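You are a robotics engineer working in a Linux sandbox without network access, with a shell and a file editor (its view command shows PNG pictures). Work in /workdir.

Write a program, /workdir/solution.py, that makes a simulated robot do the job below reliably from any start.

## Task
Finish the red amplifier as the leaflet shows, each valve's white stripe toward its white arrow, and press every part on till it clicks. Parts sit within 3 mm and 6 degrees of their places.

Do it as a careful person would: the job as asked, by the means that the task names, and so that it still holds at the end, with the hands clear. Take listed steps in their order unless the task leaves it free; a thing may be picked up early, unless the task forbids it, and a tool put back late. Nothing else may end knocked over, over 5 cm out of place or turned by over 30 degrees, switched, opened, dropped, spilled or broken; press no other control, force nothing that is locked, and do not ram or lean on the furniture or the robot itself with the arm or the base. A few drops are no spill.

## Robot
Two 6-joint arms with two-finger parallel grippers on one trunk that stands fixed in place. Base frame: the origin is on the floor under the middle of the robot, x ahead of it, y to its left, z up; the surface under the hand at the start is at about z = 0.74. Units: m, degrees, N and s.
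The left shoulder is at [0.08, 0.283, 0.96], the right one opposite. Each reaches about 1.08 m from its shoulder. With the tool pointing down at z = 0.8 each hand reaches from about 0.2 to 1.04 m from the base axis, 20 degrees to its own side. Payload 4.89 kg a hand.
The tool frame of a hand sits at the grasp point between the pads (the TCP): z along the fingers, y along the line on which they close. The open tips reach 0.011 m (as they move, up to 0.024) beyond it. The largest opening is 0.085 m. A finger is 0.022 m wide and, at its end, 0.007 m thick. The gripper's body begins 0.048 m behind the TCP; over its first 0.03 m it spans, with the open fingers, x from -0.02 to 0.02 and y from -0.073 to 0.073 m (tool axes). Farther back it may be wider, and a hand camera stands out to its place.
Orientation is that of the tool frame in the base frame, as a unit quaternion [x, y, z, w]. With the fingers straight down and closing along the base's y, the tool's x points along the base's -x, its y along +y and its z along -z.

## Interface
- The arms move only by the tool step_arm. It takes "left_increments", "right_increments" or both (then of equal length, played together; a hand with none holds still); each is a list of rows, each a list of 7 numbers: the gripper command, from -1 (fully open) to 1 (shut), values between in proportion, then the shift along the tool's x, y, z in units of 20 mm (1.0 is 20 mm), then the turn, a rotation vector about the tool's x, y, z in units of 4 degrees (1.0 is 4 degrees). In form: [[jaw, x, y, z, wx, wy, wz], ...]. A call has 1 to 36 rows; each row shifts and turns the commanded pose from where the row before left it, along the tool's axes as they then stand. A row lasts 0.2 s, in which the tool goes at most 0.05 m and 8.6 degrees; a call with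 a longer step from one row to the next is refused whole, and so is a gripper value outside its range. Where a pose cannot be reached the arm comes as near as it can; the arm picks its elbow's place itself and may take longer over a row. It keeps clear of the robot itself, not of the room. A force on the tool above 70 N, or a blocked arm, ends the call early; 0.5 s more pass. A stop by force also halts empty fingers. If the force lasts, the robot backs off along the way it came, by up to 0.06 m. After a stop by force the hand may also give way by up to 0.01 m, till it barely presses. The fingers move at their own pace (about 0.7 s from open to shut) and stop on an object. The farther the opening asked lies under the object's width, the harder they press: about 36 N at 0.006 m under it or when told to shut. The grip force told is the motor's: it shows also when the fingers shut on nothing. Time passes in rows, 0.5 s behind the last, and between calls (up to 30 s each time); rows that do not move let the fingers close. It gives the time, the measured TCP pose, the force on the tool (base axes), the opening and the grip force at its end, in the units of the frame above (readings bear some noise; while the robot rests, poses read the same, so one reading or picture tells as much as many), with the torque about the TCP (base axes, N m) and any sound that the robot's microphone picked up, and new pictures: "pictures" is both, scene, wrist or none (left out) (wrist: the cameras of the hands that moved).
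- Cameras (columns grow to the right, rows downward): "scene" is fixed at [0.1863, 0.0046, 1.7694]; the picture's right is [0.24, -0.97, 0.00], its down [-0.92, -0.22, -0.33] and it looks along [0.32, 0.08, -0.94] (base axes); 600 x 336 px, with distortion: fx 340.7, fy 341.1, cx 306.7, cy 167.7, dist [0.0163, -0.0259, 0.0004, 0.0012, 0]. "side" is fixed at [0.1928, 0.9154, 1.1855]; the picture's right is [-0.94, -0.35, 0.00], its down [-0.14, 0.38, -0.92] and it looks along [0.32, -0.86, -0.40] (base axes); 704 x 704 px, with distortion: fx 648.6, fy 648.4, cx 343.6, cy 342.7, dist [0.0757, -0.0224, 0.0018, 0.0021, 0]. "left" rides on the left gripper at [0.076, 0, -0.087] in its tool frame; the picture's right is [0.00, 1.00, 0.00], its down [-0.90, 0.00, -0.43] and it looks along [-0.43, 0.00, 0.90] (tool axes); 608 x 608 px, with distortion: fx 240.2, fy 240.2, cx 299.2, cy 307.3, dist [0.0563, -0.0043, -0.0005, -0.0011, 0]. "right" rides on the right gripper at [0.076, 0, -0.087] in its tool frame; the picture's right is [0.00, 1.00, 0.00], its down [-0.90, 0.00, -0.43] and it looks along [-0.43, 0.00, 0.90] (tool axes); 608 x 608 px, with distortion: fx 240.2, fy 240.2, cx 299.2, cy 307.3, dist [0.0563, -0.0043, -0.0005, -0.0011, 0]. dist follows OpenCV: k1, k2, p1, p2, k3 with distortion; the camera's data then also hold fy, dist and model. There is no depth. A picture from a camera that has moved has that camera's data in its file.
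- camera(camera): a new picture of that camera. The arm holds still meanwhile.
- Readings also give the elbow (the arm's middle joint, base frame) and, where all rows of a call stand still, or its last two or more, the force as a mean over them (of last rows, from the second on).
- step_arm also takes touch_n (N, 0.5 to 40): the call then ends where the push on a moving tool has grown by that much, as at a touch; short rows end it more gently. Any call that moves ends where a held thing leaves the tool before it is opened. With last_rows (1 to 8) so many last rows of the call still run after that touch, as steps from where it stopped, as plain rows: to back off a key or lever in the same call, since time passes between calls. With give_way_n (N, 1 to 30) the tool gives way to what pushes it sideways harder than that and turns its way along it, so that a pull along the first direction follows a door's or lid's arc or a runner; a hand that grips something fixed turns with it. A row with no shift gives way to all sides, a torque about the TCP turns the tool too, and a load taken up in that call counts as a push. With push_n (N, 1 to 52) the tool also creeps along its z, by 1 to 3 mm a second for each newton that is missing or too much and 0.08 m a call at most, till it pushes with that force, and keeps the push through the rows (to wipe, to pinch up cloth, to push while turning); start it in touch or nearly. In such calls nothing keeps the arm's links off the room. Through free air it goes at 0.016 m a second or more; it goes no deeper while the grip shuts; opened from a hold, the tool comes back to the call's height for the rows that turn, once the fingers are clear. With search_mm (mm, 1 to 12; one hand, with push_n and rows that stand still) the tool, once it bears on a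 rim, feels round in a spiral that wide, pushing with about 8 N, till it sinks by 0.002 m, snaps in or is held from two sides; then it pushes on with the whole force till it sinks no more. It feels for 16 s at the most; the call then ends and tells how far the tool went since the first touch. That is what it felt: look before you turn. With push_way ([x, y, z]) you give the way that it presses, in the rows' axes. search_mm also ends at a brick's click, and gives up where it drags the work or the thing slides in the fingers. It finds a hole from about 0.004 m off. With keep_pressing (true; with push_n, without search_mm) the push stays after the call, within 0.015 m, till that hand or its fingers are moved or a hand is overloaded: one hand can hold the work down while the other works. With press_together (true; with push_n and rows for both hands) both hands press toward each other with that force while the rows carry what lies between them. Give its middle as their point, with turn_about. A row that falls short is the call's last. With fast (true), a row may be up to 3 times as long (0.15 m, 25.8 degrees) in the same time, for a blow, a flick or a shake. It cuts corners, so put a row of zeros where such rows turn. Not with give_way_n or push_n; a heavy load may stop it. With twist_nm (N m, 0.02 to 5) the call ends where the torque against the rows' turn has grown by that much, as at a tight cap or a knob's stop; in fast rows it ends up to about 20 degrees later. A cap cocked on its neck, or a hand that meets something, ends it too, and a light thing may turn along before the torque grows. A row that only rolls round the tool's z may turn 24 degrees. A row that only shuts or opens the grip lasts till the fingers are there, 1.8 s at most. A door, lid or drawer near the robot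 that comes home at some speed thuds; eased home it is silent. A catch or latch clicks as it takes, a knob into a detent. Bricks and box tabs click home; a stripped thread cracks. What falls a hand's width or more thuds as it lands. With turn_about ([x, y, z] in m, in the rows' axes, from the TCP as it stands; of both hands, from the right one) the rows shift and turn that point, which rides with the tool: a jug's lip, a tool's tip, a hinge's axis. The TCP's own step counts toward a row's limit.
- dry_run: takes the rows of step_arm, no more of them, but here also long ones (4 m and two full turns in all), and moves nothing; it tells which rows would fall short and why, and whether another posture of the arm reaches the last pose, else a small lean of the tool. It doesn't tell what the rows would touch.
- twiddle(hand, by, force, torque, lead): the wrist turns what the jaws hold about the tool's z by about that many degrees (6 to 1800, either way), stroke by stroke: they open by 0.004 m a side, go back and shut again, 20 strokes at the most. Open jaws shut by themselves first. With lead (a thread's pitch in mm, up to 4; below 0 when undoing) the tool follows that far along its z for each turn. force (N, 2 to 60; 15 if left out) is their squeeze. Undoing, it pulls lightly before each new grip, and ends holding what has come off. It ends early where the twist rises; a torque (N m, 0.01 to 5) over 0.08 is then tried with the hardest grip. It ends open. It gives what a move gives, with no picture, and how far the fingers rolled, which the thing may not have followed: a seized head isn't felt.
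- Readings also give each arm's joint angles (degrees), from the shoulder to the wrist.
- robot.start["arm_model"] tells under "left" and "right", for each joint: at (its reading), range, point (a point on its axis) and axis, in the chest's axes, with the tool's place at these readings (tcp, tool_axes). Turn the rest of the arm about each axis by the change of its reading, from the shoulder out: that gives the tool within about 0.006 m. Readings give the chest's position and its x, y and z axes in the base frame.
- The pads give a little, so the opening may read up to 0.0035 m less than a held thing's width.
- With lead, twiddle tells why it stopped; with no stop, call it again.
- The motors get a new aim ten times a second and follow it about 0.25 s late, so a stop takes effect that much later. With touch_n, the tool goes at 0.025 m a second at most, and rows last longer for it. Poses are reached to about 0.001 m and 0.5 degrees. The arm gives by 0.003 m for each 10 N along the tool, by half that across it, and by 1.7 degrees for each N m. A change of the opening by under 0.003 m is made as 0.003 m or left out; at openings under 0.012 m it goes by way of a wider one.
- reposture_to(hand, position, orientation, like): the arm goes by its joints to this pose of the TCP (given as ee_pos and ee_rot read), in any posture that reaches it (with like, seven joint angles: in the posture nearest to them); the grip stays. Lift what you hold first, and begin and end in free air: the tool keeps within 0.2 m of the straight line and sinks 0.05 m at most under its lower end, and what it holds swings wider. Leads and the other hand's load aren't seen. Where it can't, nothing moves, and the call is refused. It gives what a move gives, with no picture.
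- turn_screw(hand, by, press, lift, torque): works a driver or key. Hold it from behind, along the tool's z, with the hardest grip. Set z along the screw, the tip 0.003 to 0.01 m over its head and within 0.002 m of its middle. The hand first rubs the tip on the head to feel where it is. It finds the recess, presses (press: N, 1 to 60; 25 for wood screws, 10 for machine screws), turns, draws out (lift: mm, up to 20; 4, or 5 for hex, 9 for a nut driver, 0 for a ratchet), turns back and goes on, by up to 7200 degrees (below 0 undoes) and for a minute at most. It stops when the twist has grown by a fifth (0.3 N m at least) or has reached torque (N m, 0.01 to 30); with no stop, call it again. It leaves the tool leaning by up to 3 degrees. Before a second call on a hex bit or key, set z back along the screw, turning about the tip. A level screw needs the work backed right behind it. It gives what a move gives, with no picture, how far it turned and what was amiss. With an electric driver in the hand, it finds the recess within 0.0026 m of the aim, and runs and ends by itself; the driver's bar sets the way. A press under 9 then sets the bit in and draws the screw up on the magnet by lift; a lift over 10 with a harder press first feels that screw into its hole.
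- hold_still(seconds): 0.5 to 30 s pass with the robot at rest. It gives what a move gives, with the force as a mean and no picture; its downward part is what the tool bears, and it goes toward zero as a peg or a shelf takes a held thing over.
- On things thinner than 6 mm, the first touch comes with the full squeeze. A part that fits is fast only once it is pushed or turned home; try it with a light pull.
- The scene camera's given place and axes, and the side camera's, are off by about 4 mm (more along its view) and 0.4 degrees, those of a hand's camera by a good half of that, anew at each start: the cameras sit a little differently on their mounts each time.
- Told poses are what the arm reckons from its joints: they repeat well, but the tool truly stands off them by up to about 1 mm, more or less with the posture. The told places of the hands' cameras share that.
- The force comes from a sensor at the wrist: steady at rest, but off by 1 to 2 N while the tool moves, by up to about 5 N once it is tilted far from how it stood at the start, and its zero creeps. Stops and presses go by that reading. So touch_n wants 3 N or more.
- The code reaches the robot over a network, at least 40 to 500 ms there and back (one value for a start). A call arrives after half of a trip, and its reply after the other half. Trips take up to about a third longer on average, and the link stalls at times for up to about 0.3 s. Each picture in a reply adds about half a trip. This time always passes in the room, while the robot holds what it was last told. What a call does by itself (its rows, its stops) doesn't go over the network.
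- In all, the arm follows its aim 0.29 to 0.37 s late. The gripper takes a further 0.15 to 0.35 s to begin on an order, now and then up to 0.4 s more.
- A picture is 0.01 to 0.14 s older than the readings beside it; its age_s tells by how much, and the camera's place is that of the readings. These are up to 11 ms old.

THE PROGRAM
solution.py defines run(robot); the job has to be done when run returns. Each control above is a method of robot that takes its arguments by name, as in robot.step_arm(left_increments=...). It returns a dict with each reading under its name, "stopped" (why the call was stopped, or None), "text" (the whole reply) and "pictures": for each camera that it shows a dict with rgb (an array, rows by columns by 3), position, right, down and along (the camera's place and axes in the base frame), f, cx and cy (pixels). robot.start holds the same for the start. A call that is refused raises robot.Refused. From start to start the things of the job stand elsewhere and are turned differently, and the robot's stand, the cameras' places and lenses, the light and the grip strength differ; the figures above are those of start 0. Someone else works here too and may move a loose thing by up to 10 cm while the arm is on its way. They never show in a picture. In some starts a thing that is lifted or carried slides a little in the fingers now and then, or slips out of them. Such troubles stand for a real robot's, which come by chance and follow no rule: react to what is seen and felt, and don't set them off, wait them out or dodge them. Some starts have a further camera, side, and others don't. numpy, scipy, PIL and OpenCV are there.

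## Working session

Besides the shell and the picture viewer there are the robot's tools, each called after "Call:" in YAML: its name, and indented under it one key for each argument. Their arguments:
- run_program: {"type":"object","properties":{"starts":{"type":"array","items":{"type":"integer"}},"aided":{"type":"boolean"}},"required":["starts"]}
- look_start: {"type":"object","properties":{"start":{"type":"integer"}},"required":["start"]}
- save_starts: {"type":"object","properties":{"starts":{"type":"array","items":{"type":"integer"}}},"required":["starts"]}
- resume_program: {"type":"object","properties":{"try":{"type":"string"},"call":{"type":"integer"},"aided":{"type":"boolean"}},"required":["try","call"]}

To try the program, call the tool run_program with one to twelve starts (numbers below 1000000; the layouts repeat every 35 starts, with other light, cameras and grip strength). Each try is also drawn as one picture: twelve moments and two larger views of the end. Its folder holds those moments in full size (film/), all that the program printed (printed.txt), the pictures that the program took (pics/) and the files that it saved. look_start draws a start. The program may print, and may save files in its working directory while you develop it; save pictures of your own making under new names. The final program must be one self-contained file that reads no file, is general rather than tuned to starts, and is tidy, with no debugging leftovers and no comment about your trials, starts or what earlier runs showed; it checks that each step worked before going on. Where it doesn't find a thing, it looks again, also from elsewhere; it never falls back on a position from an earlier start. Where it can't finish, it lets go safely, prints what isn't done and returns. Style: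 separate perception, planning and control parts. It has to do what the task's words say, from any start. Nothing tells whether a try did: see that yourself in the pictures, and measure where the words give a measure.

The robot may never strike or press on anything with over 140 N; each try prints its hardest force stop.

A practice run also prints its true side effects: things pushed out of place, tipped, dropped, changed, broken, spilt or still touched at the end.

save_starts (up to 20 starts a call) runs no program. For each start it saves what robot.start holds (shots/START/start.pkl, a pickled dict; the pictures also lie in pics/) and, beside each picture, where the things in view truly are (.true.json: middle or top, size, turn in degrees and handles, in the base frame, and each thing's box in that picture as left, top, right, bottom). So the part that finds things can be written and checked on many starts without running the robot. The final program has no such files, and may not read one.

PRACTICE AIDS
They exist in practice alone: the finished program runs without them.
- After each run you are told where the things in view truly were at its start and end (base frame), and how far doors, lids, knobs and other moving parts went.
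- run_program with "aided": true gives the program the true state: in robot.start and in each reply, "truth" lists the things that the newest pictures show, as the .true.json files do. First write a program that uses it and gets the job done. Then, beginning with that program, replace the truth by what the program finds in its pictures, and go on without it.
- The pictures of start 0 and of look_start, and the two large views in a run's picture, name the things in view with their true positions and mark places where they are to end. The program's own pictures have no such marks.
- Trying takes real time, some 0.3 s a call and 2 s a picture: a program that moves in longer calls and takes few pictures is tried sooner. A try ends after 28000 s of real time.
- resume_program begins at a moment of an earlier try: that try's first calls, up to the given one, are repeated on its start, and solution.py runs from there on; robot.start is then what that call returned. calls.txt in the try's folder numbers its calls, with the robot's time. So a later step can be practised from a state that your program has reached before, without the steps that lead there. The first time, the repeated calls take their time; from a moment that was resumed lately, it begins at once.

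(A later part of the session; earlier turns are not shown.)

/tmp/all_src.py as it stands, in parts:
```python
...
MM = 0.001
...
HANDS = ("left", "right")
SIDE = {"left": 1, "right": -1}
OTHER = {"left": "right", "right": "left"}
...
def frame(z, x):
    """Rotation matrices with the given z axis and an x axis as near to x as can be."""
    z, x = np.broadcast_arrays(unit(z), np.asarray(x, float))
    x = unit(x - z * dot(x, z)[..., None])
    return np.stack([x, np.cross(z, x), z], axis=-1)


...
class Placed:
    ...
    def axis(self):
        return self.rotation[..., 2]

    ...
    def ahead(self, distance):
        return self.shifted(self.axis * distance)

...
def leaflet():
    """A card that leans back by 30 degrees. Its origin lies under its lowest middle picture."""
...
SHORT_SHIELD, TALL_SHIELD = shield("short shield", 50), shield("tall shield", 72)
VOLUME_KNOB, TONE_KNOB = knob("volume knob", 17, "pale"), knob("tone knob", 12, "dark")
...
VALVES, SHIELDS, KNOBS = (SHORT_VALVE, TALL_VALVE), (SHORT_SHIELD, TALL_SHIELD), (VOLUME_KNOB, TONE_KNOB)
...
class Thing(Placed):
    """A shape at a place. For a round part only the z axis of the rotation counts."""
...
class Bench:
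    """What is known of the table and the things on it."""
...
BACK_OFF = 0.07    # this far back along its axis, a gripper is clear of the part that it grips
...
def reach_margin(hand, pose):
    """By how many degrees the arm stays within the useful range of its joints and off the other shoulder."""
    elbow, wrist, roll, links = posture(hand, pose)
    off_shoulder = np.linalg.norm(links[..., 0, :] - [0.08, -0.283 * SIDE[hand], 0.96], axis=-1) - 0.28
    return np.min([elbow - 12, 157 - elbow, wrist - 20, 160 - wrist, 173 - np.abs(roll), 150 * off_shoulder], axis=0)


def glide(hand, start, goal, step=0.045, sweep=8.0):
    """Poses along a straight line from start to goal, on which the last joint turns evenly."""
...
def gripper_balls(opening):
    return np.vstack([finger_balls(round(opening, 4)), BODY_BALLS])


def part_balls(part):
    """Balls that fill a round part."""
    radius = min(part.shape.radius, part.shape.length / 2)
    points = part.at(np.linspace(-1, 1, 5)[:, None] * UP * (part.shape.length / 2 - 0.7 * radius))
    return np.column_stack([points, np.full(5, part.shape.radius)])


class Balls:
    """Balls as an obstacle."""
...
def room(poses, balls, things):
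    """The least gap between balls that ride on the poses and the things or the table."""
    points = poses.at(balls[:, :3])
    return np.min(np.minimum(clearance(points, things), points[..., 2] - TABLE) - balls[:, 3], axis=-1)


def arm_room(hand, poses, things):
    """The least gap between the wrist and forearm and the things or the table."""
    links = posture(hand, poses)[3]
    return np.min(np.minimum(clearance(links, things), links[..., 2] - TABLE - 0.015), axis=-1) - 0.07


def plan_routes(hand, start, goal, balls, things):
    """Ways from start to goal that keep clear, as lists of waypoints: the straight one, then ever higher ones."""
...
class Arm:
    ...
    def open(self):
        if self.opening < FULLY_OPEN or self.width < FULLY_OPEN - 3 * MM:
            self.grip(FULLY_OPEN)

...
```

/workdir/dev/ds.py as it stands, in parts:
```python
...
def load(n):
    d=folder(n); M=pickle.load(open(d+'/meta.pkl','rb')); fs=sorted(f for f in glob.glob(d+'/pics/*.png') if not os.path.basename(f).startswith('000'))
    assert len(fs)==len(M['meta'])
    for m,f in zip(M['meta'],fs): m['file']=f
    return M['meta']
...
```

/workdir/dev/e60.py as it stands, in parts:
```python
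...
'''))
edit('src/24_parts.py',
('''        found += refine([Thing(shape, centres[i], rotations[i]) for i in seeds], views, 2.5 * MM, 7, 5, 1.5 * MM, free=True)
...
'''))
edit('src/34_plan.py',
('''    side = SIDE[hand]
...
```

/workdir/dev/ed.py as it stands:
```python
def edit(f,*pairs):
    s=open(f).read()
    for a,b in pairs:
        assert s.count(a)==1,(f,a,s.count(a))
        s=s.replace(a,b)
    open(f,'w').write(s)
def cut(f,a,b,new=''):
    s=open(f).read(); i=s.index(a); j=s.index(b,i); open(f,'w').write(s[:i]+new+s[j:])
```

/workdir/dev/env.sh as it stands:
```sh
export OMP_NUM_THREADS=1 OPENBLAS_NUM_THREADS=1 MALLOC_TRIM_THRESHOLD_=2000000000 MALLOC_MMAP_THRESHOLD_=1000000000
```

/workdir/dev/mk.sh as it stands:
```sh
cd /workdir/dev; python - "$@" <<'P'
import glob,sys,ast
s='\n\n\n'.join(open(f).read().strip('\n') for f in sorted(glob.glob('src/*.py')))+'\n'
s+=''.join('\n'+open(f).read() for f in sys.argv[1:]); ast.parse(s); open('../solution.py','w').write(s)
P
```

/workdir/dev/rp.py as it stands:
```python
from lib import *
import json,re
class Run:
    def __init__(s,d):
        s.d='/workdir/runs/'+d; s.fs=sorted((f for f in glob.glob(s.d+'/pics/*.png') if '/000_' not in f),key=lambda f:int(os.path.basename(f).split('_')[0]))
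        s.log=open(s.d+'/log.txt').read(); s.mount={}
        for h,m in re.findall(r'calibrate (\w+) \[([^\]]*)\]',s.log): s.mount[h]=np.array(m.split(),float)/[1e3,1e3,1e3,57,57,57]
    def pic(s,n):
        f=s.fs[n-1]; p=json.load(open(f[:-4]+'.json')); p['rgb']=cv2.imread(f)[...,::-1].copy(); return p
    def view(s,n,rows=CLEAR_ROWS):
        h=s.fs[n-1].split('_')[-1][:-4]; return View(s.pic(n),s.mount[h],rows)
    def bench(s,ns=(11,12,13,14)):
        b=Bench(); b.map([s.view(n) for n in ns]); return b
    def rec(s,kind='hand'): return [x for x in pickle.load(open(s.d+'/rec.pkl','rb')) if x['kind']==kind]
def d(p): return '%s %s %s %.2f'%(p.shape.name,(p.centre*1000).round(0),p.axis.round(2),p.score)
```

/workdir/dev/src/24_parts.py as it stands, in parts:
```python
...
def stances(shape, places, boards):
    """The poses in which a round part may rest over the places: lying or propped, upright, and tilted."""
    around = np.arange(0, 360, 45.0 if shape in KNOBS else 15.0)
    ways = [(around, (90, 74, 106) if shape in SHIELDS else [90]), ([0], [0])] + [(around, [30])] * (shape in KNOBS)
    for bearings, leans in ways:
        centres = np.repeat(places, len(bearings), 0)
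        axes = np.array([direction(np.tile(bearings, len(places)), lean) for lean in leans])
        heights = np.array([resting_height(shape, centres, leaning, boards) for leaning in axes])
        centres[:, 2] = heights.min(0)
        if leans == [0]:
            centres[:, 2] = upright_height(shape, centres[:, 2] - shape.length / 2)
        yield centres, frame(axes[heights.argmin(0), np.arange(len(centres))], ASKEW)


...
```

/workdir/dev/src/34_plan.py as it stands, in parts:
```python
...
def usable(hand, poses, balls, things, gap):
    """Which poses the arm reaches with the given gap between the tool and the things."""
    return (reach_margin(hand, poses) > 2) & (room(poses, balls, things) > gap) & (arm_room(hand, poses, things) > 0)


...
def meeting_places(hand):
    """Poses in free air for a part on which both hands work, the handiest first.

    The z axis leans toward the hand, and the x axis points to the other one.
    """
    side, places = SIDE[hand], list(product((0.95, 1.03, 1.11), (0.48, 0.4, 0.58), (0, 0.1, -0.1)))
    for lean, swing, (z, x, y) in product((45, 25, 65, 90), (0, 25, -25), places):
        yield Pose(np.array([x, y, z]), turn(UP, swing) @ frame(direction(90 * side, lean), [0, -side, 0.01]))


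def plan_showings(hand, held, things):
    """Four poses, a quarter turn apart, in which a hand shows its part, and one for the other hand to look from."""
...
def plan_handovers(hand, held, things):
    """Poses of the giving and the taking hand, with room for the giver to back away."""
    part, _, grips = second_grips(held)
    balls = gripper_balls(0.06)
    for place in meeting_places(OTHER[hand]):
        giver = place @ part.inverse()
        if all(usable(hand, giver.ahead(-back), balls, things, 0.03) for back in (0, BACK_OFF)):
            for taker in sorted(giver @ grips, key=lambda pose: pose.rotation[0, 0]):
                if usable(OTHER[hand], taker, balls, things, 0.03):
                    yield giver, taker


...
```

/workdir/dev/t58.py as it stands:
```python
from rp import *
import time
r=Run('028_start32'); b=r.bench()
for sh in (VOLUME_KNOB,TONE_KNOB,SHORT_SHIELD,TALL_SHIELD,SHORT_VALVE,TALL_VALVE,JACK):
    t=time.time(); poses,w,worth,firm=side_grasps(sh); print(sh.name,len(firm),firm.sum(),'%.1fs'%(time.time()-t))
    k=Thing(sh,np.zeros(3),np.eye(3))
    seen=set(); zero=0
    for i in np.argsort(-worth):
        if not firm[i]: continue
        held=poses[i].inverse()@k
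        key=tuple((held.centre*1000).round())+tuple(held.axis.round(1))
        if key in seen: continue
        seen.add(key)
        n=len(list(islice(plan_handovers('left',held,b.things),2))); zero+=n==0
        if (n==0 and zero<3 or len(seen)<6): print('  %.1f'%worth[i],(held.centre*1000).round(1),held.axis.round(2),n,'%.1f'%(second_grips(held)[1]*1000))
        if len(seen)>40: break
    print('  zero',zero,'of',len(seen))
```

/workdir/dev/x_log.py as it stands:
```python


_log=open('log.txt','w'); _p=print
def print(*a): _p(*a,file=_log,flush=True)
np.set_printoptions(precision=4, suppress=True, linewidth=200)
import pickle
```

```bash
cd /workdir/dev; python sl.py 037_ | grep -v "LOOSE\|feel 36\|tug False\|recover" | cut -c1-200 | head -220
```

```text
== 037_start20
 ?? call 116 the left tool went since the first touch: [-0.0037, -0.0002, -0.0005]
 seek [-4. -0.3 -7.9] 
 twist -7.0 0.86 true -7.3 [-4. -2. 1.] 0
 twist 3.8 0.86 true 3.7 [-2. -2. 1.] 0
 twist 2.1 0.86 true 2.7 [-3. -2. 2.] 0
 ?? call 366 the right tool went since the first touch: [0.0, 0.0003, -0.0009]
 seek [0.1 0.5 -4.9] 
 twist 2.6 0.77 true 2.7 [-2. 1. 1.] 0
 [768-768 p126 t1594] hand_over None None
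 [768-776 p126 t1624] put_down tone knob [694.6 -260.1 750.9] [-0.01 1. -0. ] 0.30
SEATED 9 -1,0,1 yaw+3 | -1,-0,1 yaw+0 | 0,-0,1 yaw+0 | -1,0,0 | -1,-0,-0 | 0,-0,-0 | 1,-1,0 | 0,-0,0 | 0,0,0
END real 1582 cpu 325 sim 1883 calls 903 pics 147
== 037_start24
 [90-95 p21 t186] put_down short valve [634.5 325.5 750.2] [0.86 0.5 0. ] 0.30
 twist 0.0 0.69 true 0.0 [-0. -1. -0.] 0
 disc -0.9 -> 0.2
 ?? call 557 the right tool went since the first touch: [-0.0019, -0.0007, 0.0003]
 seek [-2.2 -0.4 -8. ] 
Setback: the right hand missed the volume knob.
 [680-695 p116 t1296] map_table 1.24 1.06 1.06 1.26 wall 0.948 err [1.3 -0.9] 0.2
 [695-707 p120 t1310] search volume knob 1 volume knob 0.59 | tone knob 0.46 | jack adapter 0.41
SEATED 9 1,-0,1 yaw-1 | 1,-0,-0 yaw+0 | 0,-0,-0 yaw+2 | 1,-0,0 | 1,-0,-0 | 0,-0,-0 | 1,-0,0 | -0,0,0 | 1,1,0
END real 1433 cpu 329 sim 1590 calls 856 pics 146
== 037_start27
 feel 5 True [0.4 -0.3 3.7] [1. 0. 1.]
Setback: the fingers did not get round the short valve.
 [89-104 p25 t185] map_table 1.44 1.36 1.22 1.43 wall 0.993 err [-0.7 -0.2] 0.3
 [139-144 p32 t297] put_down short valve [530.4 414.5 750.1] [1. 0.01 0. ] 0.30
 twist -4.1 0.77 true -3.3 [0. -1. 4.] 0
 [384-389 p67 t796] put_down tall valve [710.1 249.4 750.4] [0.5 -0.87 -0. ] 0.30
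 [605-634 p104 t1281] fit False left tall shield
SEATED 9 0,-0,1 yaw+0 | 0,0,1 yaw-2 | 0,1,1 yaw-2 | 0,-0,0 | 0,0,-0 | 0,1,-0 | 0,0,0 | 0,-0,0 | 0,1,0
END real 1702 cpu 449 sim 1781 calls 898 pics 149
== 037_start29
 [90-95 p21 t207] put_down short valve [590.3 203.6 750.2] [0.01 -1. 0. ] 0.30
 [390-395 p65 t778] put_down short shield [605.8 309.4 759.4] [-1. -0.01 0. ] 0.30
 ! call 419 None stopped in row 5 (left hand): the held thing left the tool; the commanded pose is now the measured one
Setback: the short shield slipped out of the left hand.
 [422-437 p72 t852] map_table 1.18 1.14 1.00 1.43 wall 0.898 err [-0.9 -2.2] -0.2
 [451-461 p79 t912] look_closely left NOT short shield [583.8 254.8 759.4] [-0.04 -0.06 1. ] 0.05 err [0.8 -1.2 -5.6] tilt 180 yaw -72.0
 [461-479 p82 t950] look_closely left NOT short shield [197.1 226.8 759.5] [0.17 -0.98 0.06] 0.03 err [-385.9 -29.2 -5.5] tilt 180 yaw -72.0
 [479-493 p86 t969] search short shield 1 tone knob 0.58 | volume knob 0.50 | tall shield 0.46 | jack adapter 0.45 | tall shield 0.32 | short shield 0.24
 [493-505 p89 t1018] look_closely left NOT short shield [584.5 -22.5 791.8] [0.99 0.04 -0.1 ] 0.24 err [1.5 -278.5 26.8] tilt 180 yaw -72.0
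 [505-516 p92 t1046] look_closely left NOT short shield [581.9 252.3 763.7] [-0.04 -0.21 0.98] 0.16 err [-1.1 -3.7 -1.3] tilt 180 yaw -72.0
 [516-527 p95 t1069] look_closely left short shield [585.1 255.5 763.2] [-0.06 0. 1. ] 0.22 err [2.1 -0.5 -1.8] tilt 180 yaw -72.0
Setback: the left arm found no clear way.
 [625-631 p99 t1222] put_down short shield [664.4 204.1 764.6] [0. 0. -1.] 0.30
 [634-649 p103 t1247] map_table 1.16 1.14 0.96 1.39 wall 0.898 err [-1.1 -2.3] -0.1
 [649-661 p106 t1268] look_closely left NOT short shield [664.4 204.1 764.6] [0. 0. -1.] 0.30 err [184.4 204.1 -187.4] tilt 131 yaw 12.0
 [661-674 p110 t1287] search short shield 2 tall shield 0.65 | tall shield 0.54 | short shield 0.30 | volume knob 0.23 | tone knob 0.18 | jack adapter 0.06
 [674-684 p113 t1328] look_closely left NOT short shield [665.7 201.9 756.1] [-0.27 -0.03 0.96] 0.30 err [185.7 201.9 -195.9] tilt 131 yaw 12.0
 [684-697 p117 t1353] search short shield 3 tall shield 0.36 | tall shield 0.35 | tone knob 0.27 | volume knob 0.23 | short shield 0.15 | jack adapter 0.15
 [697-708 p120 t1397] look_closely left NOT short shield [369.3 65. 777.9] [0.05 0.93 -0.36] 0.15 err [-110.7 65. -174.1] tilt 131 yaw 12.0
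 [708-719 p123 t1430] look_closely left short shield [666.2 204.2 762.4] [-0.06 -0.01 1. ] 0.21 err [186.2 204.2 -189.6] tilt 131 yaw 12.0
Setback: the left arm found no clear way.
 [817-823 p127 t1583] put_down short shield [590.4 250.1 764. ] [-0. 0. -1.] 0.30
 [826-841 p131 t1608] map_table 1.17 1.14 0.97 1.42 wall 0.898 err [-1.3 -2.2] -0.2
 [841-855 p134 t1638] look_closely left short shield [589.8 251.2 765.1] [0.04 -0.03 1. ] 0.19 err [109.8 250.2 -188.9] tilt 131 yaw 110.0
Setback: the left arm found no clear way.
 [955-961 p138 t1763] put_down short shield [680.5 205.1 761.6] [0. -0. -1.] 0.30
 [964-979 p142 t1785] map_table 1.17 1.14 1.00 1.40 wall 0.898 err [-1.1 -2.3] -0.1
 [979-993 p145 t1812] look_closely left short shield [682.6 206.7 763.1] [-0.06 -0.01 1. ] 0.18 err [1.6 -0.3 -1.9] tilt 180 yaw 75.0
Setback: the left arm found no clear way.
 [1093-1099 p149 t1937] put_down short shield [590.3 219.3 765. ] [0. 0. -1.] 0.30
 [1102-1117 p153 t1958] map_table 1.18 1.15 0.97 1.43 wall 0.898 err [-1.1 -2. ] -0.0
 [1117-1131 p156 t1984] look_closely left NOT short shield [590.3 219.3 765. ] [0. 0. -1.] 0.30 err [110.3 214.3 -193. ] tilt 135 yaw 35.0
 [1131-1146 p160 t2006] search short shield 4 volume knob 0.47 | tone knob 0.46 | jack adapter 0.44 | short shield 0.29 | tall shield 0.16 | tall shield 0.11
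 [1146-1159 p163 t2057] look_closely left NOT short shield [361.9 50.7 757.2] [1. -0.01 0.05] 0.29 err [-118.1 45.7 -200.8] tilt 135 yaw 35.0
 [1159-1171 p166 t2092] look_closely left NOT short shield [597.3 -25.9 761.7] [-1. -0.05 0.06] 0.09 err [117.3 -30.9 -196.3] tilt 135 yaw 35.0
 [1171-1181 p169 t2115] look_closely left NOT short shield [401.6 187.2 778.7] [0.99 -0.09 0.06] 0.06 err [-78.4 182.2 -179.3] tilt 135 yaw 35.0
 [1181-1195 p173 t2144] search short shield 5 tall shield 0.80 | tall shield 0.68 | tone knob 0.66 | volume knob 0.34 | jack adapter 0.29 | short shield 0.26
 [1195-1204 p176 t2190] look_closely right NOT short shield [584.2 -65.5 782.2] [0.99 0.01 -0.11] 0.26 err [104.2 -70.5 -175.8] tilt 135 yaw 35.0
 [1204-1217 p179 t2226] look_closely left NOT short shield [390.9 66. 762.4] [-0.93 -0.14 0.35] 0.24 err [-89.1 61. -195.6] tilt 135 yaw 35.0
 [1217-1229 p183 t2250] search short shield 6 volume knob 0.61 | tall shield 0.58 | tall shield 0.56 | jack adapter 0.29 | tone knob 0.23 | short shield 0.14
 [1229-1240 p186 t2300] look_closely right NOT short shield [591.6 -66.9 788.6] [-1. 0. 0.09] 0.14 err [111.6 -71.9 -169.4] tilt 135 yaw 35.0
 [1240-1250 p189 t2328] look_closely right NOT short shield [484.6 -270.1 764.8] [-0.97 -0.22 -0.01] 0.12 err [4.6 -275.1 -193.2] tilt 135 yaw 35.0
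 [1250-1262 p192 t2359] look_closely left short shield [591.1 220.6 762.9] [-0.03 -0.05 1. ] 0.15 err [111.1 215.6 -195.1] tilt 135 yaw 35.0
Setback: the left arm found no clear way.
 [1362-1368 p196 t2484] put_down short shield [485.2 310.2 763.7] [-0. 0. -1.] 0.30
 [1371-1386 p200 t2506] map_table 1.18 1.14 1.02 1.39 wall 0.898 err [-0.5 -1.9] -0.1
 [1386-1398 p203 t2535] look_closely left short shield [486.2 307.3 762.7] [0. 0.08 1. ] 0.16 err [6.2 305.3 -188.3] tilt 138 yaw 170.0
Setback: the left arm found no clear way.
 [1496-1502 p207 t2683] put_down short shield [590.4 205.8 764.7] [0. 0.01 -1. ] 0.30
 [1505-1520 p211 t2706] map_table 1.18 1.15 1.02 1.40 wall 0.898 err [-0.8 -2.1] -0.1
 [1520-1532 p214 t2732] look_closely left short shield [588.2 205.7 763.2] [0.08 -0.01 1. ] 0.15 err [108.2 205.7 -189.8] tilt 131 yaw -110.0
Setback: the left arm found no clear way.
 [1632-1638 p218 t2853] put_down short shield [546. 295.1 763.9] [0. -0. -1.] 0.30
 [1641-1656 p222 t2875] map_table 1.16 1.12 0.99 1.40 wall 0.898 err [-0.7 -2.2] -0.2
 [1656-1668 p225 t2903] look_closely left short shield [548.5 296.4 763. ] [-0.03 -0.06 1. ] 0.20 err [68.5 294.4 -187. ] tilt 138 yaw 14.0
Setback: the left arm found no clear way.
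 [1768-1774 p229 t3055] put_down short shield [590.2 204.7 764.8] [-0. -0. -1.] 0.30
 [1777-1792 p233 t3079] map_table 1.18 1.14 1.03 1.39 wall 0.898 err [-0.6 -1.9] -0.3
 [1792-1804 p236 t3106] look_closely left short shield [591.9 205.3 762.6] [-0.05 -0.04 1. ] 0.15 err [0.9 0.3 -2.4] tilt 180 yaw -46.0
Setback: the left arm found no clear way.
 [1904-1910 p240 t3223] put_down short shield [545. 295.1 765. ] [-0. -0. -1.] 0.30
 [1913-1928 p244 t3247] map_table 1.17 1.18 0.97 1.39 wall 0.898 err [-0.5 -1.7] -0.1
 [1928-1940 p247 t3276] look_closely left short shield [545.7 296.5 763.1] [-0.03 -0.07 1. ] 0.17 err [0.7 1.5 -1.9] tilt 180 yaw 21.0
Setback: the left hand missed the short shield.
 [1956-1971 p251 t3327] map_table 1.15 1.13 1.01 1.42 wall 0.898 err [-0.7 -2.5] -0.2
 [1971-1983 p254 t3353] look_closely left NOT short shield [545. 295.1 765. ] [-0. -0. -1.] 0.30 err [-15. 79.1 0. ] tilt 180 yaw 15.0
 [1983-1997 p258 t3373] search short shield 7 tone knob 0.53 | volume knob 0.49 | tall shield 0.47 | jack adapter 0.44 | tall shield 0.35 | short shield 0.29
 [1997-2008 p261 t3420] look_closely left NOT short shield [585.6 -41. 799.4] [0.99 -0. -0.11] 0.29 err [25.6 -257. 34.4] tilt 180 yaw 15.0
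 [2008-2018 p264 t3438] look_closely left short shield [561.2 215.4 762.8] [-0.06 -0.01 1. ] 0.21 err [1.2 -0.6 -2.2] tilt 180 yaw 15.0
Setback: the left arm found no clear way.
 [2118-2124 p268 t3562] put_down short shield [650.2 204.9 765.1] [-0. -0. -1.] 0.30
 [2127-2142 p272 t3585] map_table 1.19 1.12 1.00 1.44 wall 0.898 err [-1. -2.2] -0.0
 [2142-2154 p275 t3609] look_closely left short shield [648.4 204.6 763.5] [0.06 -0.01 1. ] 0.18 err [-2.6 -0.4 -1.5] tilt 180 yaw -145.0
Setback: the left arm found no clear way.
 [2254-2260 p279 t3731] put_down short shield [574.2 265.5 764.8] [-0. 0.01 -1. ] 0.30
Not done: short shield, left tall shield, right tall shield, volume knob, tone knob, jack adapter.
SEATED 3 0,-0,1 yaw-1 | 0,0,1 yaw+0 | 0,-0,-0 yaw+1 | - | - | - | - | - | -
END real 3787 cpu 1656 sim 3738 calls 2264 pics 280
== 037_start30
 [90-95 p21 t188] put_down short valve [695.5 309.7 750.3] [-0.01 1. 0.01] 0.30
SEATED 9 -0,0,1 yaw+1 | 0,1,1 yaw+1 | -0,0,1 yaw+0 | -0,0,0 | 0,1,-0 | -0,0,-0 | 0,0,0 | -0,1,0 | -0,0,0
END real 1309 cpu 281 sim 1516 calls 820 pics 136
== 037_start50
 [90-95 p21 t187] put_down short valve [456. 40. 750.6] [-0.51 0.86 0. ] 0.30
 disc 0.2 -> 3.0
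 twist 4.8 0.81 true 5.1 [-1. 0. 4.] 0
 [361-366 p58 t674] put_down tall valve [470.7 354.7 750.3] [0.87 -0.5 -0. ] 0.30
 [795-796 p128 t1457] check_amplifier True 0.39 err [0.2 0.5] -0.2
 holes 0.15 0.25
 ?? call 897 the right tool went since the first touch: [0.0, -0.0001, -0.0065]
 seek [-0.1 0. -14.7] 
SEATED 9 -1,0,1 yaw+0 | -1,1,1 yaw-2 | -1,-0,1 yaw+0 | -1,0,0 | -1,1,-0 | -1,-0,-0 | -1,-0,0 | -1,0,0 | -1,-0,0
END real 1449 cpu 323 sim 1649 calls 906 pics 144
```

```bash
cd /workdir/dev; . ./env.sh; ls ../shots | head -3; python - <<'E'
import pickle,glob
s=pickle.load(open(sorted(glob.glob('/workdir/shots/*/start.pkl'))[0],'rb'))
import pprint; pprint.pprint(s['arm_model'],width=200)
E
sed -n '/390-395/,/625-631/p' ../runs/037_start29/log.txt | cut -c1-220; grep -n "short shield" ../runs/037_start29/log.txt | head -12 | cut -c1-220
```

```text
0
1
10
{'left': {'at': [-8.41, 18.74, 0.0, 80.09, 98.77, 89.98, -8.37],
          'axis': [[0.0, 0.0, -1.0], [-0.1462, 0.9893, 0.0], [0.0, 0.0, 0.0], [-0.1462, 0.9893, 0.0], [0.1462, -0.9893, 0.0], [0.9893, 0.1462, -0.0009], [0.0009, 0.0004, 1.0]],
          'point': [[0.06, 0.42, 0.0], [0.0802, 0.2835, 0.0], [0.0802, 0.2835, 0.0], [0.1961, 0.433, 0.4025], [0.5793, 0.4897, 0.3423], [0.5978, 0.364, 0.3423], [0.6967, 0.3786, 0.2423]],
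          'range': [[-170.0, 170.0], [-95.0, 112.0], [0.0, 0.0], [2.0, 164.0], [-66.0, 273.0], [-170.0, 170.0], [-175.0, 175.0]],
          'slides': [False, False, False, False, False, False, False],
          'tcp': [0.6966, 0.3786, 0.1002],
          'tool_axes': [[-1.0, -0.0006, 0.0009], [-0.0006, 1.0, -0.0004], [-0.0009, -0.0004, -1.0]]},
 'right': {'at': [8.28, 16.51, 0.0, 79.73, 96.28, 90.01, 8.24],
           'axis': [[0.0, 0.0, 1.0], [-0.144, 0.9896, 0.0], [0.0, 0.0, 0.0], [-0.144, 0.9896, 0.0], [0.144, -0.9896, 0.0], [-0.9896, -0.144, -0.0007], [0.0007, -0.0002, -1.0]],
           'point': [[0.06, -0.42, 0.0], [0.0401, -0.2834, 0.0], [0.0401, -0.2834, 0.0], [0.1785, -0.3957, 0.4075], [0.5642, -0.3396, 0.3648], [0.5459, -0.2139, 0.3648], [0.6449, -0.1995, 0.2649]],
           'range': [[-170.0, 170.0], [-95.0, 112.0], [0.0, 0.0], [2.0, 164.0], [-66.0, 273.0], [-170.0, 170.0], [-175.0, 175.0]],
           'slides': [False, False, False, False, False, False, False],
           'tcp': [0.645, -0.1995, 0.1229],
           'tool_axes': [[-1.0, -0.0007, -0.0007], [-0.0007, 1.0, -0.0002], [0.0007, -0.0002, -1.0]]}}
  [390-395 p65 t778] put_down short shield [605.8 309.4 759.4] [-1.   -0.01  0.  ] 0.30
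  [395-405 p68 t797] look_closely left short shield [606.7 312.2 756. ] [-1.   -0.01  0.  ] 0.60 err [-0.3 -0.8  0. ] tilt 90 yaw -90.0
  [405-417 p68 t824] pick left grasp w32 o48 m19.4 firm axis [ 0. -0. -1.] width 31.6
      ! call 419 None stopped in row 5 (left hand): the held thing left the tool; the commanded pose is now the measured one
Setback: the short shield slipped out of the left hand.
  [419-422 p68 t833] recover 
  [422-437 p72 t852] map_table 1.18 1.14 1.00 1.43 wall 0.898 err [-0.9 -2.2] -0.2
  [437-451 p76 t876] search short shield 0 tall shield 0.63 | tall shield 0.58 | short shield 0.05
  [451-461 p79 t912] look_closely left NOT short shield [583.8 254.8 759.4] [-0.04 -0.06  1.  ] 0.05 err [ 0.8 -1.2 -5.6] tilt 180 yaw -72.0
  [461-479 p82 t950] look_closely left NOT short shield [197.1 226.8 759.5] [ 0.17 -0.98  0.06] 0.03 err [-385.9  -29.2   -5.5] tilt 180 yaw -72.0
  [479-493 p86 t969] search short shield 1 tone knob 0.58 | volume knob 0.50 | tall shield 0.46 | jack adapter 0.45 | tall shield 0.32 | short shield 0.24
  [493-505 p89 t1018] look_closely left NOT short shield [584.5 -22.5 791.8] [ 0.99  0.04 -0.1 ] 0.24 err [   1.5 -278.5   26.8] tilt 180 yaw -72.0
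  [505-516 p92 t1046] look_closely left NOT short shield [581.9 252.3 763.7] [-0.04 -0.21  0.98] 0.16 err [-1.1 -3.7 -1.3] tilt 180 yaw -72.0
  [516-527 p95 t1069] look_closely left short shield [585.1 255.5 763.2] [-0.06  0.    1.  ] 0.22 err [ 2.1 -0.5 -1.8] tilt 180 yaw -72.0
  [527-539 p95 t1096] pick left grasp w32 o48 m14.6 firm axis [ 0.06 -0.   -1.  ] width 31.6
  [539-552 p99 t1123] inspect left short shield [ 1.   0.  25.4] [0.07 0.   1.  ] 0.43 x90 err [-0.2  0.3 -0.4] tilt 131 yaw 12.0
Setback: the left arm found no clear way.
      feel 4 True [-0.6 -0.9  7.6] [ 2. -1.  1.]
  [625-631 p99 t1222] put_down short shield [664.4 204.1 764.6] [ 0.  0. -1.] 0.30
5:  [54-68 p18 t106] search short valve 0 tall valve 0.69 | tall valve 0.60 | tall shield 0.59 | tall shield 0.57 | short valve 0.40 | short shield 0.20
50:  [367-378 p65 t738] look_closely left short shield [524.7 375.8 756. ] [ 0.95 -0.32  0.  ] 0.72 err [-0.3 -0.2  0. ] tilt 90 yaw 71.0
53:  [390-395 p65 t778] put_down short shield [605.8 309.4 759.4] [-1.   -0.01  0.  ] 0.30
54:  [395-405 p68 t797] look_closely left short shield [606.7 312.2 756. ] [-1.   -0.01  0.  ] 0.60 err [-0.3 -0.8  0. ] tilt 90 yaw -90.0
57:Setback: the short shield slipped out of the left hand.
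60:  [437-451 p76 t876] search short shield 0 tall shield 0.63 | tall shield 0.58 | short shield 0.05
61:  [451-461 p79 t912] look_closely left NOT short shield [583.8 254.8 759.4] [-0.04 -0.06  1.  ] 0.05 err [ 0.8 -1.2 -5.6] tilt 180 yaw -72.0
62:  [461-479 p82 t950] look_closely left NOT short shield [197.1 226.8 759.5] [ 0.17 -0.98  0.06] 0.03 err [-385.9  -29.2   -5.5] tilt 180 yaw -72.0
63:  [479-493 p86 t969] search short shield 1 tone knob 0.58 | volume knob 0.50 | tall shield 0.46 | jack adapter 0.45 | tall shield 0.32 | short shield 0.24
64:  [493-505 p89 t1018] look_closely left NOT short shield [584.5 -22.5 791.8] [ 0.99  0.04 -0.1 ] 0.24 err [   1.5 -278.5   26.8] tilt 180 yaw -72.0
65:  [505-516 p92 t1046] look_closely left NOT short shield [581.9 252.3 763.7] [-0.04 -0.21  0.98] 0.16 err [-1.1 -3.7 -1.3] tilt 180 yaw -72.0
66:  [516-527 p95 t1069] look_closely left short shield [585.1 255.5 763.2] [-0.06  0.    1.  ] 0.22 err [ 2.1 -0.5 -1.8] tilt 180 yaw -72.0
```

```bash
cd /workdir/dev; . ./env.sh; python - <<'E'
from ed import *
edit('src/34_plan.py',
('''    side, places = SIDE[hand], list(product((0.95, 1.03, 1.11), (0.48, 0.4, 0.58), (0, 0.1, -0.1)))
    for lean, swing, (z, x, y) in product((45, 25, 65, 90), (0, 25, -25), places):
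''','''    side, places = SIDE[hand], list(product((0.95, 1.03), (0.48, 0.4, 0.58), (0, 0.1, -0.1)))
    for (lean, swing), (z, x, y) in product([*product((45, 25, 65), (0, 25, -25)), (90, 45), (90, -45)], places):
'''),
('''"""Poses of the giving and the taking hand, with room for the giver to back away."""''',
 '''"""Poses of the giving and the taking hand. The giver has room to back away, and never points upward."""'''),
('''        if all(usable(hand, giver.ahead(-back), balls, things, 0.03) for back in (0, BACK_OFF)):
''','''        if giver.axis[2] < 0.3 and all(usable(hand, giver.ahead(-way), balls, things, 0.03) for way in (0, BACK_OFF)):
'''))
edit('src/24_parts.py',
('''lying or propped, upright, and tilted."""''','''lying or propped, upright, tilted, and on its head."""'''),
('''    ways = [(around, (90, 74, 106) if shape in SHIELDS else [90]), ([0], [0])] + [(around, [30])] * (shape in KNOBS)
''','''    ways = [(around, (90, 74, 106) if shape in SHIELDS else [90]), ([0], [0])]
    ways += [(around, [30])] * (shape in KNOBS) + [([0], [180])] * (shape in SHIELDS)
'''))
E
cat > t60.py <<'E'
from rp import *
import sys
for run in ('037_start29','037_start20','037_start24','037_start27','037_start50','033_start13','033_start7'):
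  r=Run(run); b=r.bench(); print(run,b.leaflet.centre.round(2))
  for shape,z,ax in ((SHORT_SHIELD,25.4,[0.07,0,1]),(TALL_SHIELD,25,[-0.2,0,1]),(VOLUME_KNOB,25,[0.2,0,1]),(TONE_KNOB,25,[0,0.0,1])):
    held=Thing(shape,np.array([0.001,0,z*MM]),frame(ax,[0,1,0]))
    out=[]
    for hand in HANDS:
        shows,eye=next(plan_showings(hand,held,b.things))
        plans=list(islice(plan_handovers(hand,held,b.things),8))
        s='%s n%d'%(hand,len(plans))
        for g,t in plans[:1]:
            back=eye.ahead(-0.08); bl=gripper_balls(0.05)
            rg=next(plan_routes(hand,shows[-1],g,bl,b.things+[Balls(back,gripper_balls(.085))]),None)
            rt=next(plan_routes(OTHER[hand],back,t.ahead(-0.075),bl,b.things+[Balls(g,bl)]),None)
            def wr(h,a,rt): 
                if rt is None: return None
                return len(rt),int(min(reach_margin(h,glide(h,p,q)).min() for p,q in zip([a]+rt,rt)))
            s+=' %s %s %s %s'%(g.centre.round(2),g.axis.round(1),wr(hand,shows[-1],rg),wr(OTHER[hand],back,rt))
        out.append(s)
    print('  ',shape.name,' | '.join(out))
E
python t60.py; python t58.py | grep zero
```

```text
037_start29 [ 0.66 -0.14  0.74]
   short shield left n8 [0.5  0.02 0.95] [-0.7 -0.7 -0.1] (1, 11) (1, 4) | right n8 [ 0.42 -0.02  0.95] [-0.7  0.7 -0.1] (1, 10) (1, -3)
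   tall shield left n8 [0.47 0.02 1.03] [ 0.4 -0.9  0.2] (1, 4) (1, 14) | right n8 [ 0.49 -0.12  0.95] [-0.4  0.9  0.2] (1, 1) (1, 18)
   volume knob left n8 [0.47 0.02 1.02] [ 0.4 -0.9  0.2] (1, 4) (1, 14) | right n8 [ 0.49 -0.02  0.94] [-0.4  0.9  0.2] (1, -4) (1, 9)
   tone knob left n8 [0.5  0.02 0.95] [-0.7 -0.7  0. ] (1, 9) (1, 4) | right n8 [ 0.42 -0.02  0.95] [-0.7  0.7  0. ] (1, 9) (1, -3)
037_start20 [0.76 0.05 0.74]
   short shield left n8 [0.5  0.02 0.95] [-0.7 -0.7 -0.1] (1, 11) (1, 4) | right n8 [ 0.5  -0.02  0.95] [-0.7  0.7 -0.1] (1, 11) (1, 4)
   tall shield left n8 [0.47 0.02 1.03] [ 0.4 -0.9  0.2] (1, 4) (1, 14) | right n8 [ 0.49 -0.12  0.95] [-0.4  0.9  0.2] (1, 1) (1, 18)
   volume knob left n8 [0.47 0.02 1.02] [ 0.4 -0.9  0.2] (1, 4) (1, 14) | right n8 [ 0.49 -0.02  0.94] [-0.4  0.9  0.2] (1, -4) (1, 9)
   tone knob left n8 [0.5  0.02 0.95] [-0.7 -0.7  0. ] (1, 9) (1, 4) | right n8 [ 0.5  -0.02  0.95] [-0.7  0.7  0. ] (1, 9) (1, 4)
037_start24 [ 0.7  -0.01  0.74]
   short shield left n8 [0.5  0.02 0.95] [-0.7 -0.7 -0.1] (1, 11) (1, 4) | right n8 [ 0.5  -0.12  0.95] [-0.7  0.7 -0.1] (1, 14) (1, 10)
   tall shield left n8 [0.47 0.02 1.03] [ 0.4 -0.9  0.2] (1, 4) (1, 14) | right n8 [ 0.41 -0.12  0.95] [-0.4  0.9  0.2] (1, 1) (1, 10)
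   volume knob left n8 [0.47 0.02 1.02] [ 0.4 -0.9  0.2] (1, 4) (1, 14) | right n8 [ 0.49 -0.12  0.94] [-0.4  0.9  0.2] (1, 1) (1, 18)
   tone knob left n8 [0.5  0.02 0.95] [-0.7 -0.7  0. ] (1, 9) (1, 4) | right n8 [ 0.5  -0.12  0.95] [-0.7  0.7  0. ] (1, 13) (1, 10)
037_start27 [ 0.69 -0.1   0.74]
   short shield left n8 [0.5  0.02 0.95] [-0.7 -0.7 -0.1] (1, 11) (1, 4) | right n8 [ 0.42 -0.02  0.95] [-0.7  0.7 -0.1] (1, 10) (1, -3)
   tall shield left n8 [0.47 0.02 1.03] [ 0.4 -0.9  0.2] (1, 4) (1, 14) | right n8 [ 0.41 -0.02  0.95] [-0.4  0.9  0.2] (1, -5) (1, -2)
   volume knob left n8 [0.47 0.02 1.02] [ 0.4 -0.9  0.2] (1, 4) (1, 14) | right n8 [ 0.49 -0.02  0.94] [-0.4  0.9  0.2] (1, -4) (1, 9)
   tone knob left n8 [0.5  0.02 0.95] [-0.7 -0.7  0. ] (1, 9) (1, 4) | right n8 [ 0.42 -0.02  0.95] [-0.7  0.7  0. ] (1, 9) (1, -3)
037_start50 [ 0.8  -0.12  0.74]
   short shield left n8 [0.5  0.02 0.95] [-0.7 -0.7 -0.1] (1, 11) (1, 4) | right n8 [ 0.5  -0.02  0.95] [-0.7  0.7 -0.1] (1, 11) (1, 4)
   tall shield left n8 [0.47 0.02 1.03] [ 0.4 -0.9  0.2] (1, 4) (1, 14) | right n8 [ 0.49 -0.12  0.95] [-0.4  0.9  0.2] (1, 1) (1, 18)
   volume knob left n8 [0.47 0.02 1.02] [ 0.4 -0.9  0.2] (1, 4) (1, 14) | right n8 [ 0.49 -0.02  0.94] [-0.4  0.9  0.2] (1, -4) (1, 9)
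   tone knob left n8 [0.5  0.02 0.95] [-0.7 -0.7  0. ] (1, 9) (1, 4) | right n8 [ 0.5  -0.02  0.95] [-0.7  0.7  0. ] (1, 9) (1, 4)
033_start13 [ 0.83 -0.26  0.74]
   short shield left n8 [0.5  0.02 0.95] [-0.7 -0.7 -0.1] (1, 11) (1, 4) | right n8 [ 0.5  -0.02  0.95] [-0.7  0.7 -0.1] (1, 11) (1, 4)
   tall shield left n8 [0.47 0.02 1.03] [ 0.4 -0.9  0.2] (1, 4) (1, 14) | right n8 [ 0.41 -0.02  0.95] [-0.4  0.9  0.2] (1, -5) (1, -2)
   volume knob left n8 [0.47 0.02 1.02] [ 0.4 -0.9  0.2] (1, 4) (1, 14) | right n8 [ 0.41 -0.02  0.94] [-0.4  0.9  0.2] (1, -5) (1, -1)
   tone knob left n8 [0.5  0.02 0.95] [-0.7 -0.7  0. ] (1, 9) (1, 4) | right n8 [ 0.5  -0.02  0.95] [-0.7  0.7  0. ] (1, 9) (1, 4)
033_start7 [0.7  0.06 0.74]
   short shield left n8 [0.5  0.02 0.95] [-0.7 -0.7 -0.1] (1, 11) (1, 4) | right n8 [ 0.5  -0.02  0.95] [-0.7  0.7 -0.1] (1, 11) (1, 4)
   tall shield left n8 [0.47 0.02 1.03] [ 0.4 -0.9  0.2] (1, 4) (1, 14) | right n8 [ 0.41 -0.12  0.95] [-0.4  0.9  0.2] (1, 1) (1, 10)
   volume knob left n8 [0.47 0.02 1.02] [ 0.4 -0.9  0.2] (1, 4) (1, 14) | right n8 [ 0.49 -0.02  0.94] [-0.4  0.9  0.2] (1, -4) (1, 9)
   tone knob left n8 [0.5  0.12 0.95] [-0.7 -0.7  0. ] (1, 13) (1, 10) | right n8 [ 0.5  -0.02  0.95] [-0.7  0.7  0. ] (1, 9) (1, 4)
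  zero 0 of 28
  zero 0 of 26
  zero 0 of 41
  zero 0 of 41
  zero 0 of 41
  zero 0 of 41
  zero 0 of 41
```

```bash
cd /workdir/dev; awk '$2>826 && $2<840' ../runs/037_start29/calls.txt; awk '$2>1400 && $2<1412' ../runs/035_start20/calls.txt; cat > x7.py <<'E'
_init=Bench.__init__
def init(s):
    _init(s)
    for seat in DONE: s.fitted.append(seat.part); s.missing.remove(seat.part.shape)
Bench.__init__=init
E
res() { echo "ALL=STEPS; DONE=STEPS[:$1]; STEPS=STEPS[$1:$2]" > /tmp/n.py; sh mk.sh x_log.py x3.py /tmp/n.py x7.py; }; declare -f res >> env.sh; res 3 4
```

```text
419 828.1 s step_arm
420 828.4 s dry_run
421 830.8 s step_arm
422 833.2 s step_arm
423 835.0 s step_arm
424 835.3 s dry_run
425 838.8 s step_arm
426 839.0 s camera
427 839.4 s dry_run
669 1401.0 s step_arm
670 1401.9 s dry_run
671 1403.2 s step_arm
672 1403.7 s dry_run
673 1406.4 s step_arm
674 1406.8 s dry_run
675 1410.5 s step_arm
676 1410.8 s camera
677 1411.4 s dry_run
```

Call:
resume_program:
  try: "037_start29"
  call: 422
  aided: true

```text
start 29: the program ran to its end; ended at 1652 s after 391 calls; force stops 0; side effects: none; picture: runs/038_start29/film.png
truly, at the start (base frame, m): headphone amplifier middle [0.478, -0.043, 0.784], turned -89.0 degrees; short valve middle [0.527, 0.112, 0.75], turned -117.0 degrees; tall valve middle [0.279, 0.271, 0.751], turned -72.0 degrees; tall valve middle [0.475, 0.19, 0.782], turned -90.0 degrees; short valve shield middle [0.525, 0.376, 0.756], turned 71.0 degrees; tall valve shield middle [0.391, 0.191, 0.77], turned -97.0 degrees; tall valve shield middle [0.342, 0.067, 0.765], turned -131.0 degrees; volume knob middle [0.392, -0.231, 0.756], turned -60.0 degrees; tone knob middle [0.298, -0.277, 0.749], turned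 -66.0 degrees; jack adapter middle [0.484, -0.285, 0.779], turned -81.0 degrees; amplifier leaflet middle [0.735, -0.128, 0.873], turned -82.0 degrees; recorder case middle [0.485, 0.51, 0.749], turned -90.0 degrees; knob board middle [0.415, -0.296, 0.761], turned -81.0 degrees; recorder foot joint middle [0.33, 0.43, 0.762], turned -90.0 degrees; valve board middle [0.405, 0.155, 0.747], turned -90.0 degrees; recorder head joint middle [0.33, 0.547, 0.763], turned -90.0 degrees
truly, at the end (base frame, m): headphone amplifier middle [0.478, -0.043, 0.784], turned -89.0 degrees; short valve middle [0.485, -0.043, 0.801], turned -90.0 degrees; tall valve middle [0.484, 0.021, 0.812], turned -89.0 degrees; tall valve middle [0.486, -0.107, 0.811], turned -88.0 degrees; short valve shield middle [0.485, -0.043, 0.808], turned -109.0 degrees; tall valve shield middle [0.391, 0.191, 0.77], turned -97.0 degrees; tall valve shield middle [0.342, 0.067, 0.765], turned -131.0 degrees; volume knob middle [0.392, -0.231, 0.756], turned -60.0 degrees; tone knob middle [0.298, -0.277, 0.749], turned -66.0 degrees; jack adapter middle [0.484, -0.285, 0.779], turned -81.0 degrees; recorder foot joint middle [0.33, 0.43, 0.762], turned -90.0 degrees; recorder head joint middle [0.33, 0.547, 0.763], turned -90.0 degrees; recorder case middle [0.485, 0.51, 0.749], turned -90.0 degrees; recorder middle joint middle [0.267, 0.505, 0.76], turned -90.0 degrees; recorder rest middle [0.3, 0.505, 0.746], turned -90.0 degrees; knob board middle [0.415, -0.296, 0.761], turned -81.0 degrees
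```

```bash
cd /workdir/dev; cut -c1-200 ../runs/038_start29/log.txt
```

```text
  [0-15 p4 t850] map_table 1.16 1.16 0.92 1.29 wall 0.898 err [-0.4 -2.2] 0.0
  [15-26 p7 t875] calibrate left [ 0.6 -1.  -1.2 -0.  -0.1  0.1] err [-0.3 -0.6] -0.4
  [26-37 p10 t894] calibrate right [ 0.1  1.7 -4.1  0.1 -0.1 -0. ] err [-0.2 -0.7] -0.1
  [37-53 p14 t916] map_table 1.18 1.17 0.97 1.41 wall 0.893 err [-1.6 -2.2] -0.1
  [53-67 p18 t940] search short shield 0 tall shield 0.63 | tall shield 0.59 | short shield 0.22
  [67-77 p21 t973] look_closely left NOT short shield [583.6 254.8 764.7] [-0.05 -0.01 -1.  ] 0.22 err [ 0.6 -1.2 -0.3] tilt 180 yaw -72.0
  [77-88 p24 t995] look_closely left NOT short shield [584.4 253.7 762. ] [-0.04  0.06  1.  ] 0.17 err [ 1.4 -2.3 -3. ] tilt 180 yaw -72.0
  [88-97 p27 t1016] look_closely left NOT short shield [584.4 254.  762.4] [-0.04  0.06  1.  ] 0.15 err [ 1.4 -2.  -2.6] tilt 180 yaw -72.0
  [97-111 p31 t1037] search short shield 1 short shield 0.60 | tone knob 0.56 | volume knob 0.51 | tall shield 0.49 | jack adapter 0.45 | tall shield 0.41
  [111-123 p34 t1085] look_closely left short shield [582.6 255.2 765. ] [ 0.  0. -1.] 0.31 err [-0.4 -0.8  0. ] tilt 180 yaw -72.0
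  [123-132 p34 t1109] pick left grasp w32 o48 m14.7 firm axis [-0. -0. -1.] width 32.5
  [132-145 p38 t1134] inspect left short shield [ 0.9  0.  19.2] [-0.  0.  1.] 0.52 x90 err [-0.5 -0.1 -0.3] tilt 135 yaw 156.0
Setback: the right arm found no clear way.
      feel 4 True [ 0.3 -0.6  7.6] [1. 0. 1.]
  [152-157 p38 t1174] put_down short shield [665.2 204.4 764.6] [-0.  0. -1.] 0.30
  [150-160 p38 t1180] recover 
  [160-176 p42 t1197] map_table 1.18 1.14 0.94 1.41 wall 0.893 err [-1.5 -2. ] -0.1
  [176-188 p45 t1223] look_closely left short shield [664.4 203.8 765. ] [ 0.  0. -1.] 0.30 err [ 184.4  204.8 -185. ] tilt 135 yaw 156.0
  [188-200 p45 t1250] pick left grasp w32 o48 m14.7 firm axis [-0. -0. -1.] width 32.0
  [200-213 p49 t1275] inspect left short shield [ 1.6  0.  19.6] [-0.01  0.    1.  ] 0.50 x90 err [-0.7  0.4 -0.5] tilt 136 yaw -108.0
Setback: the right arm found no clear way.
      feel 4 True [-0.7  0.3  7.6] [ 1. -2.  1.]
  [220-225 p49 t1314] put_down short shield [574.3 265.3 764.6] [ 0.  0. -1.] 0.30
  [218-228 p49 t1319] recover 
  [228-244 p53 t1337] map_table 1.17 1.14 0.98 1.42 wall 0.893 err [-1.5 -2. ] -0.1
  [244-256 p56 t1360] look_closely left short shield [573.8 265.  765. ] [ 0.  0. -1.] 0.29 err [-1.2 -1.   0. ] tilt 180 yaw 137.0
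  [256-268 p56 t1389] pick left grasp w32 o48 m14.7 firm axis [-0.  0. -1.] width 31.6
      ! call 270 thud stopped in row 14 (left hand): the held thing left the tool; the commanded pose is now the measured one
Setback: the short shield slipped out of the left hand.
  [270-272 p56 t1397] recover 
  [272-287 p60 t1416] map_table 1.18 1.14 0.95 1.40 wall 0.893 err [-1.6 -2.2] -0.1
  [287-301 p64 t1438] search short shield 2 tall shield 0.62 | tall shield 0.53 | short shield 0.32 | volume knob 0.29 | tone knob 0.23 | jack adapter 0.03
  [301-311 p67 t1484] look_closely left short shield [550.8 120.6 756. ] [0.01 1.   0.  ] 0.56 err [-0.2 -0.4  0. ] tilt 90 yaw -1.0
  [311-323 p67 t1529] pick left grasp w32 o48 m19.4 firm axis [-0.  0. -1.] width 32.0
  [323-336 p71 t1552] inspect left short shield [13.7  0.   9.3] [1. 0. 0.] 0.11 x90 err [ 0.4 -0.4  0. ] tilt 46 yaw 127.0
  [336-352 p71 t1578] hand_over right short shield [ 0.2  0.4 26.8] [ 0.  0. -1.] 0.11
  [352-365 p75 t1598] inspect right short shield [ 0.4  0.  27.3] [ 0.  0. -1.] 0.45 x90 err [-0.1  0.3  0.2] tilt 45 yaw 20.0
  [369-370 p76 t1613] check_amplifier True 0.71 err [-0.2 -1.1] -0.1
  [372-373 p77 t1618] check_amplifier True 0.71 err [-0.1 -1.1] -0.1
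      feel 4 True [0.3 0.1 1.7] [1. 1. 0.]
      feel 30.0 False [0.8 0.7 7.7] [-1.  0. 18.]
      ! call 387 snap stopped in row 16 (right hand): the force on the tool changed by as much as was asked; the commanded pose now lies on the row's li
      feel 36 True [ 0.7  1.2 17.8] [0. 0. 2.]
  [365-388 p77 t1646] fit True short shield
The short shield is fitted.
  [388-390 p77 t1651] recover 
SEATED 1 0,-0,0
END real 700 cpu 285 sim 1651 calls 391 pics 78
```

```bash
cd /workdir/dev; . ./env.sh; cat > t61.py <<'E'
from rp import *
r=Run('038_start29'); print(len(r.fs)); b=r.bench()
x=r.rec()[0]; held=Thing(SHORT_SHIELD,x['out'][1],x['out'][2])
shows,eye=next(plan_showings('left',held,b.things))
plans=list(islice(plan_handovers('left',held,b.things),8))
g,t=plans[0]; back=eye.ahead(-0.08); print(g.centre,g.axis,t.centre,t.axis)
gb=np.vstack([gripper_balls(0.032),part_balls(held)]); bl=gripper_balls(0.052); things=b.things+[Balls(g,gb)]
goal=t.ahead(-0.075); print(room(back,bl,things),room(goal,bl,things))
leg=glide('right',back,goal,0.015); print(room(leg,bl,things).round(3),arm_room('right',leg,things).round(3),reach_margin('right',leg).round(0))
print(len(list(plan_routes('right',back,goal,bl,things))))
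E
python t61.py; sed -n '140,156p' ../runs/038_start29/calls.txt; grep -c . ../runs/038_start29/calls.txt; awk '$2>1130 && $2<1176' ../runs/038_start29/calls.txt
```

```text
78
[0.4664 0.0136 0.9509] [ 0.7071 -0.7071 -0.0038] [ 0.5012 -0.0212  0.95  ] [-0.7071  0.7071 -0.    ]
0.09714427377290683 0.015576724263238688
[0.091 0.085 0.08  0.075 0.071 0.068 0.065 0.063 0.061 0.059 0.058 0.057 0.057 0.057 0.051 0.04  0.028 0.016] [ 0.268  0.252  0.236  0.218  0.2    0.181  0.161  0.142  0.122  0.102  0.083  0.064  0.045  0.027  0.009 -0.007 -0.022 -0.037] [24. 22. 21. 20. 19. 18. 17. 17. 17. 17. 17. 17. 18. 18. 19. 20. 21. 22.]
0
140 298.6 s step_arm
141 299.6 s step_arm
142 300.7 s step_arm
143 301.7 s step_arm
144 303.3 s step_arm
145 304.9 s step_arm
146 306.2 s step_arm
147 306.6 s dry_run
148 312.1 s step_arm
149 313.7 s step_arm
150 313.9 s dry_run
151 315.1 s step_arm
152 316.1 s step_arm
153 316.3 s camera
154 319.8 s step_arm
155 320.0 s camera
156 323.4 s step_arm
813
565 1130.2 s camera
566 1133.7 s step_arm
567 1133.8 s camera
568 1139.4 s step_arm
569 1139.7 s dry_run
570 1144.5 s step_arm
571 1146.2 s step_arm
572 1147.8 s step_arm
573 1149.2 s dry_run
574 1152.8 s step_arm
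575 1153.2 s dry_run
576 1166.4 s step_arm
577 1170.8 s step_arm
578 1172.4 s step_arm
579 1174.0 s step_arm
580 1174.3 s dry_run
```

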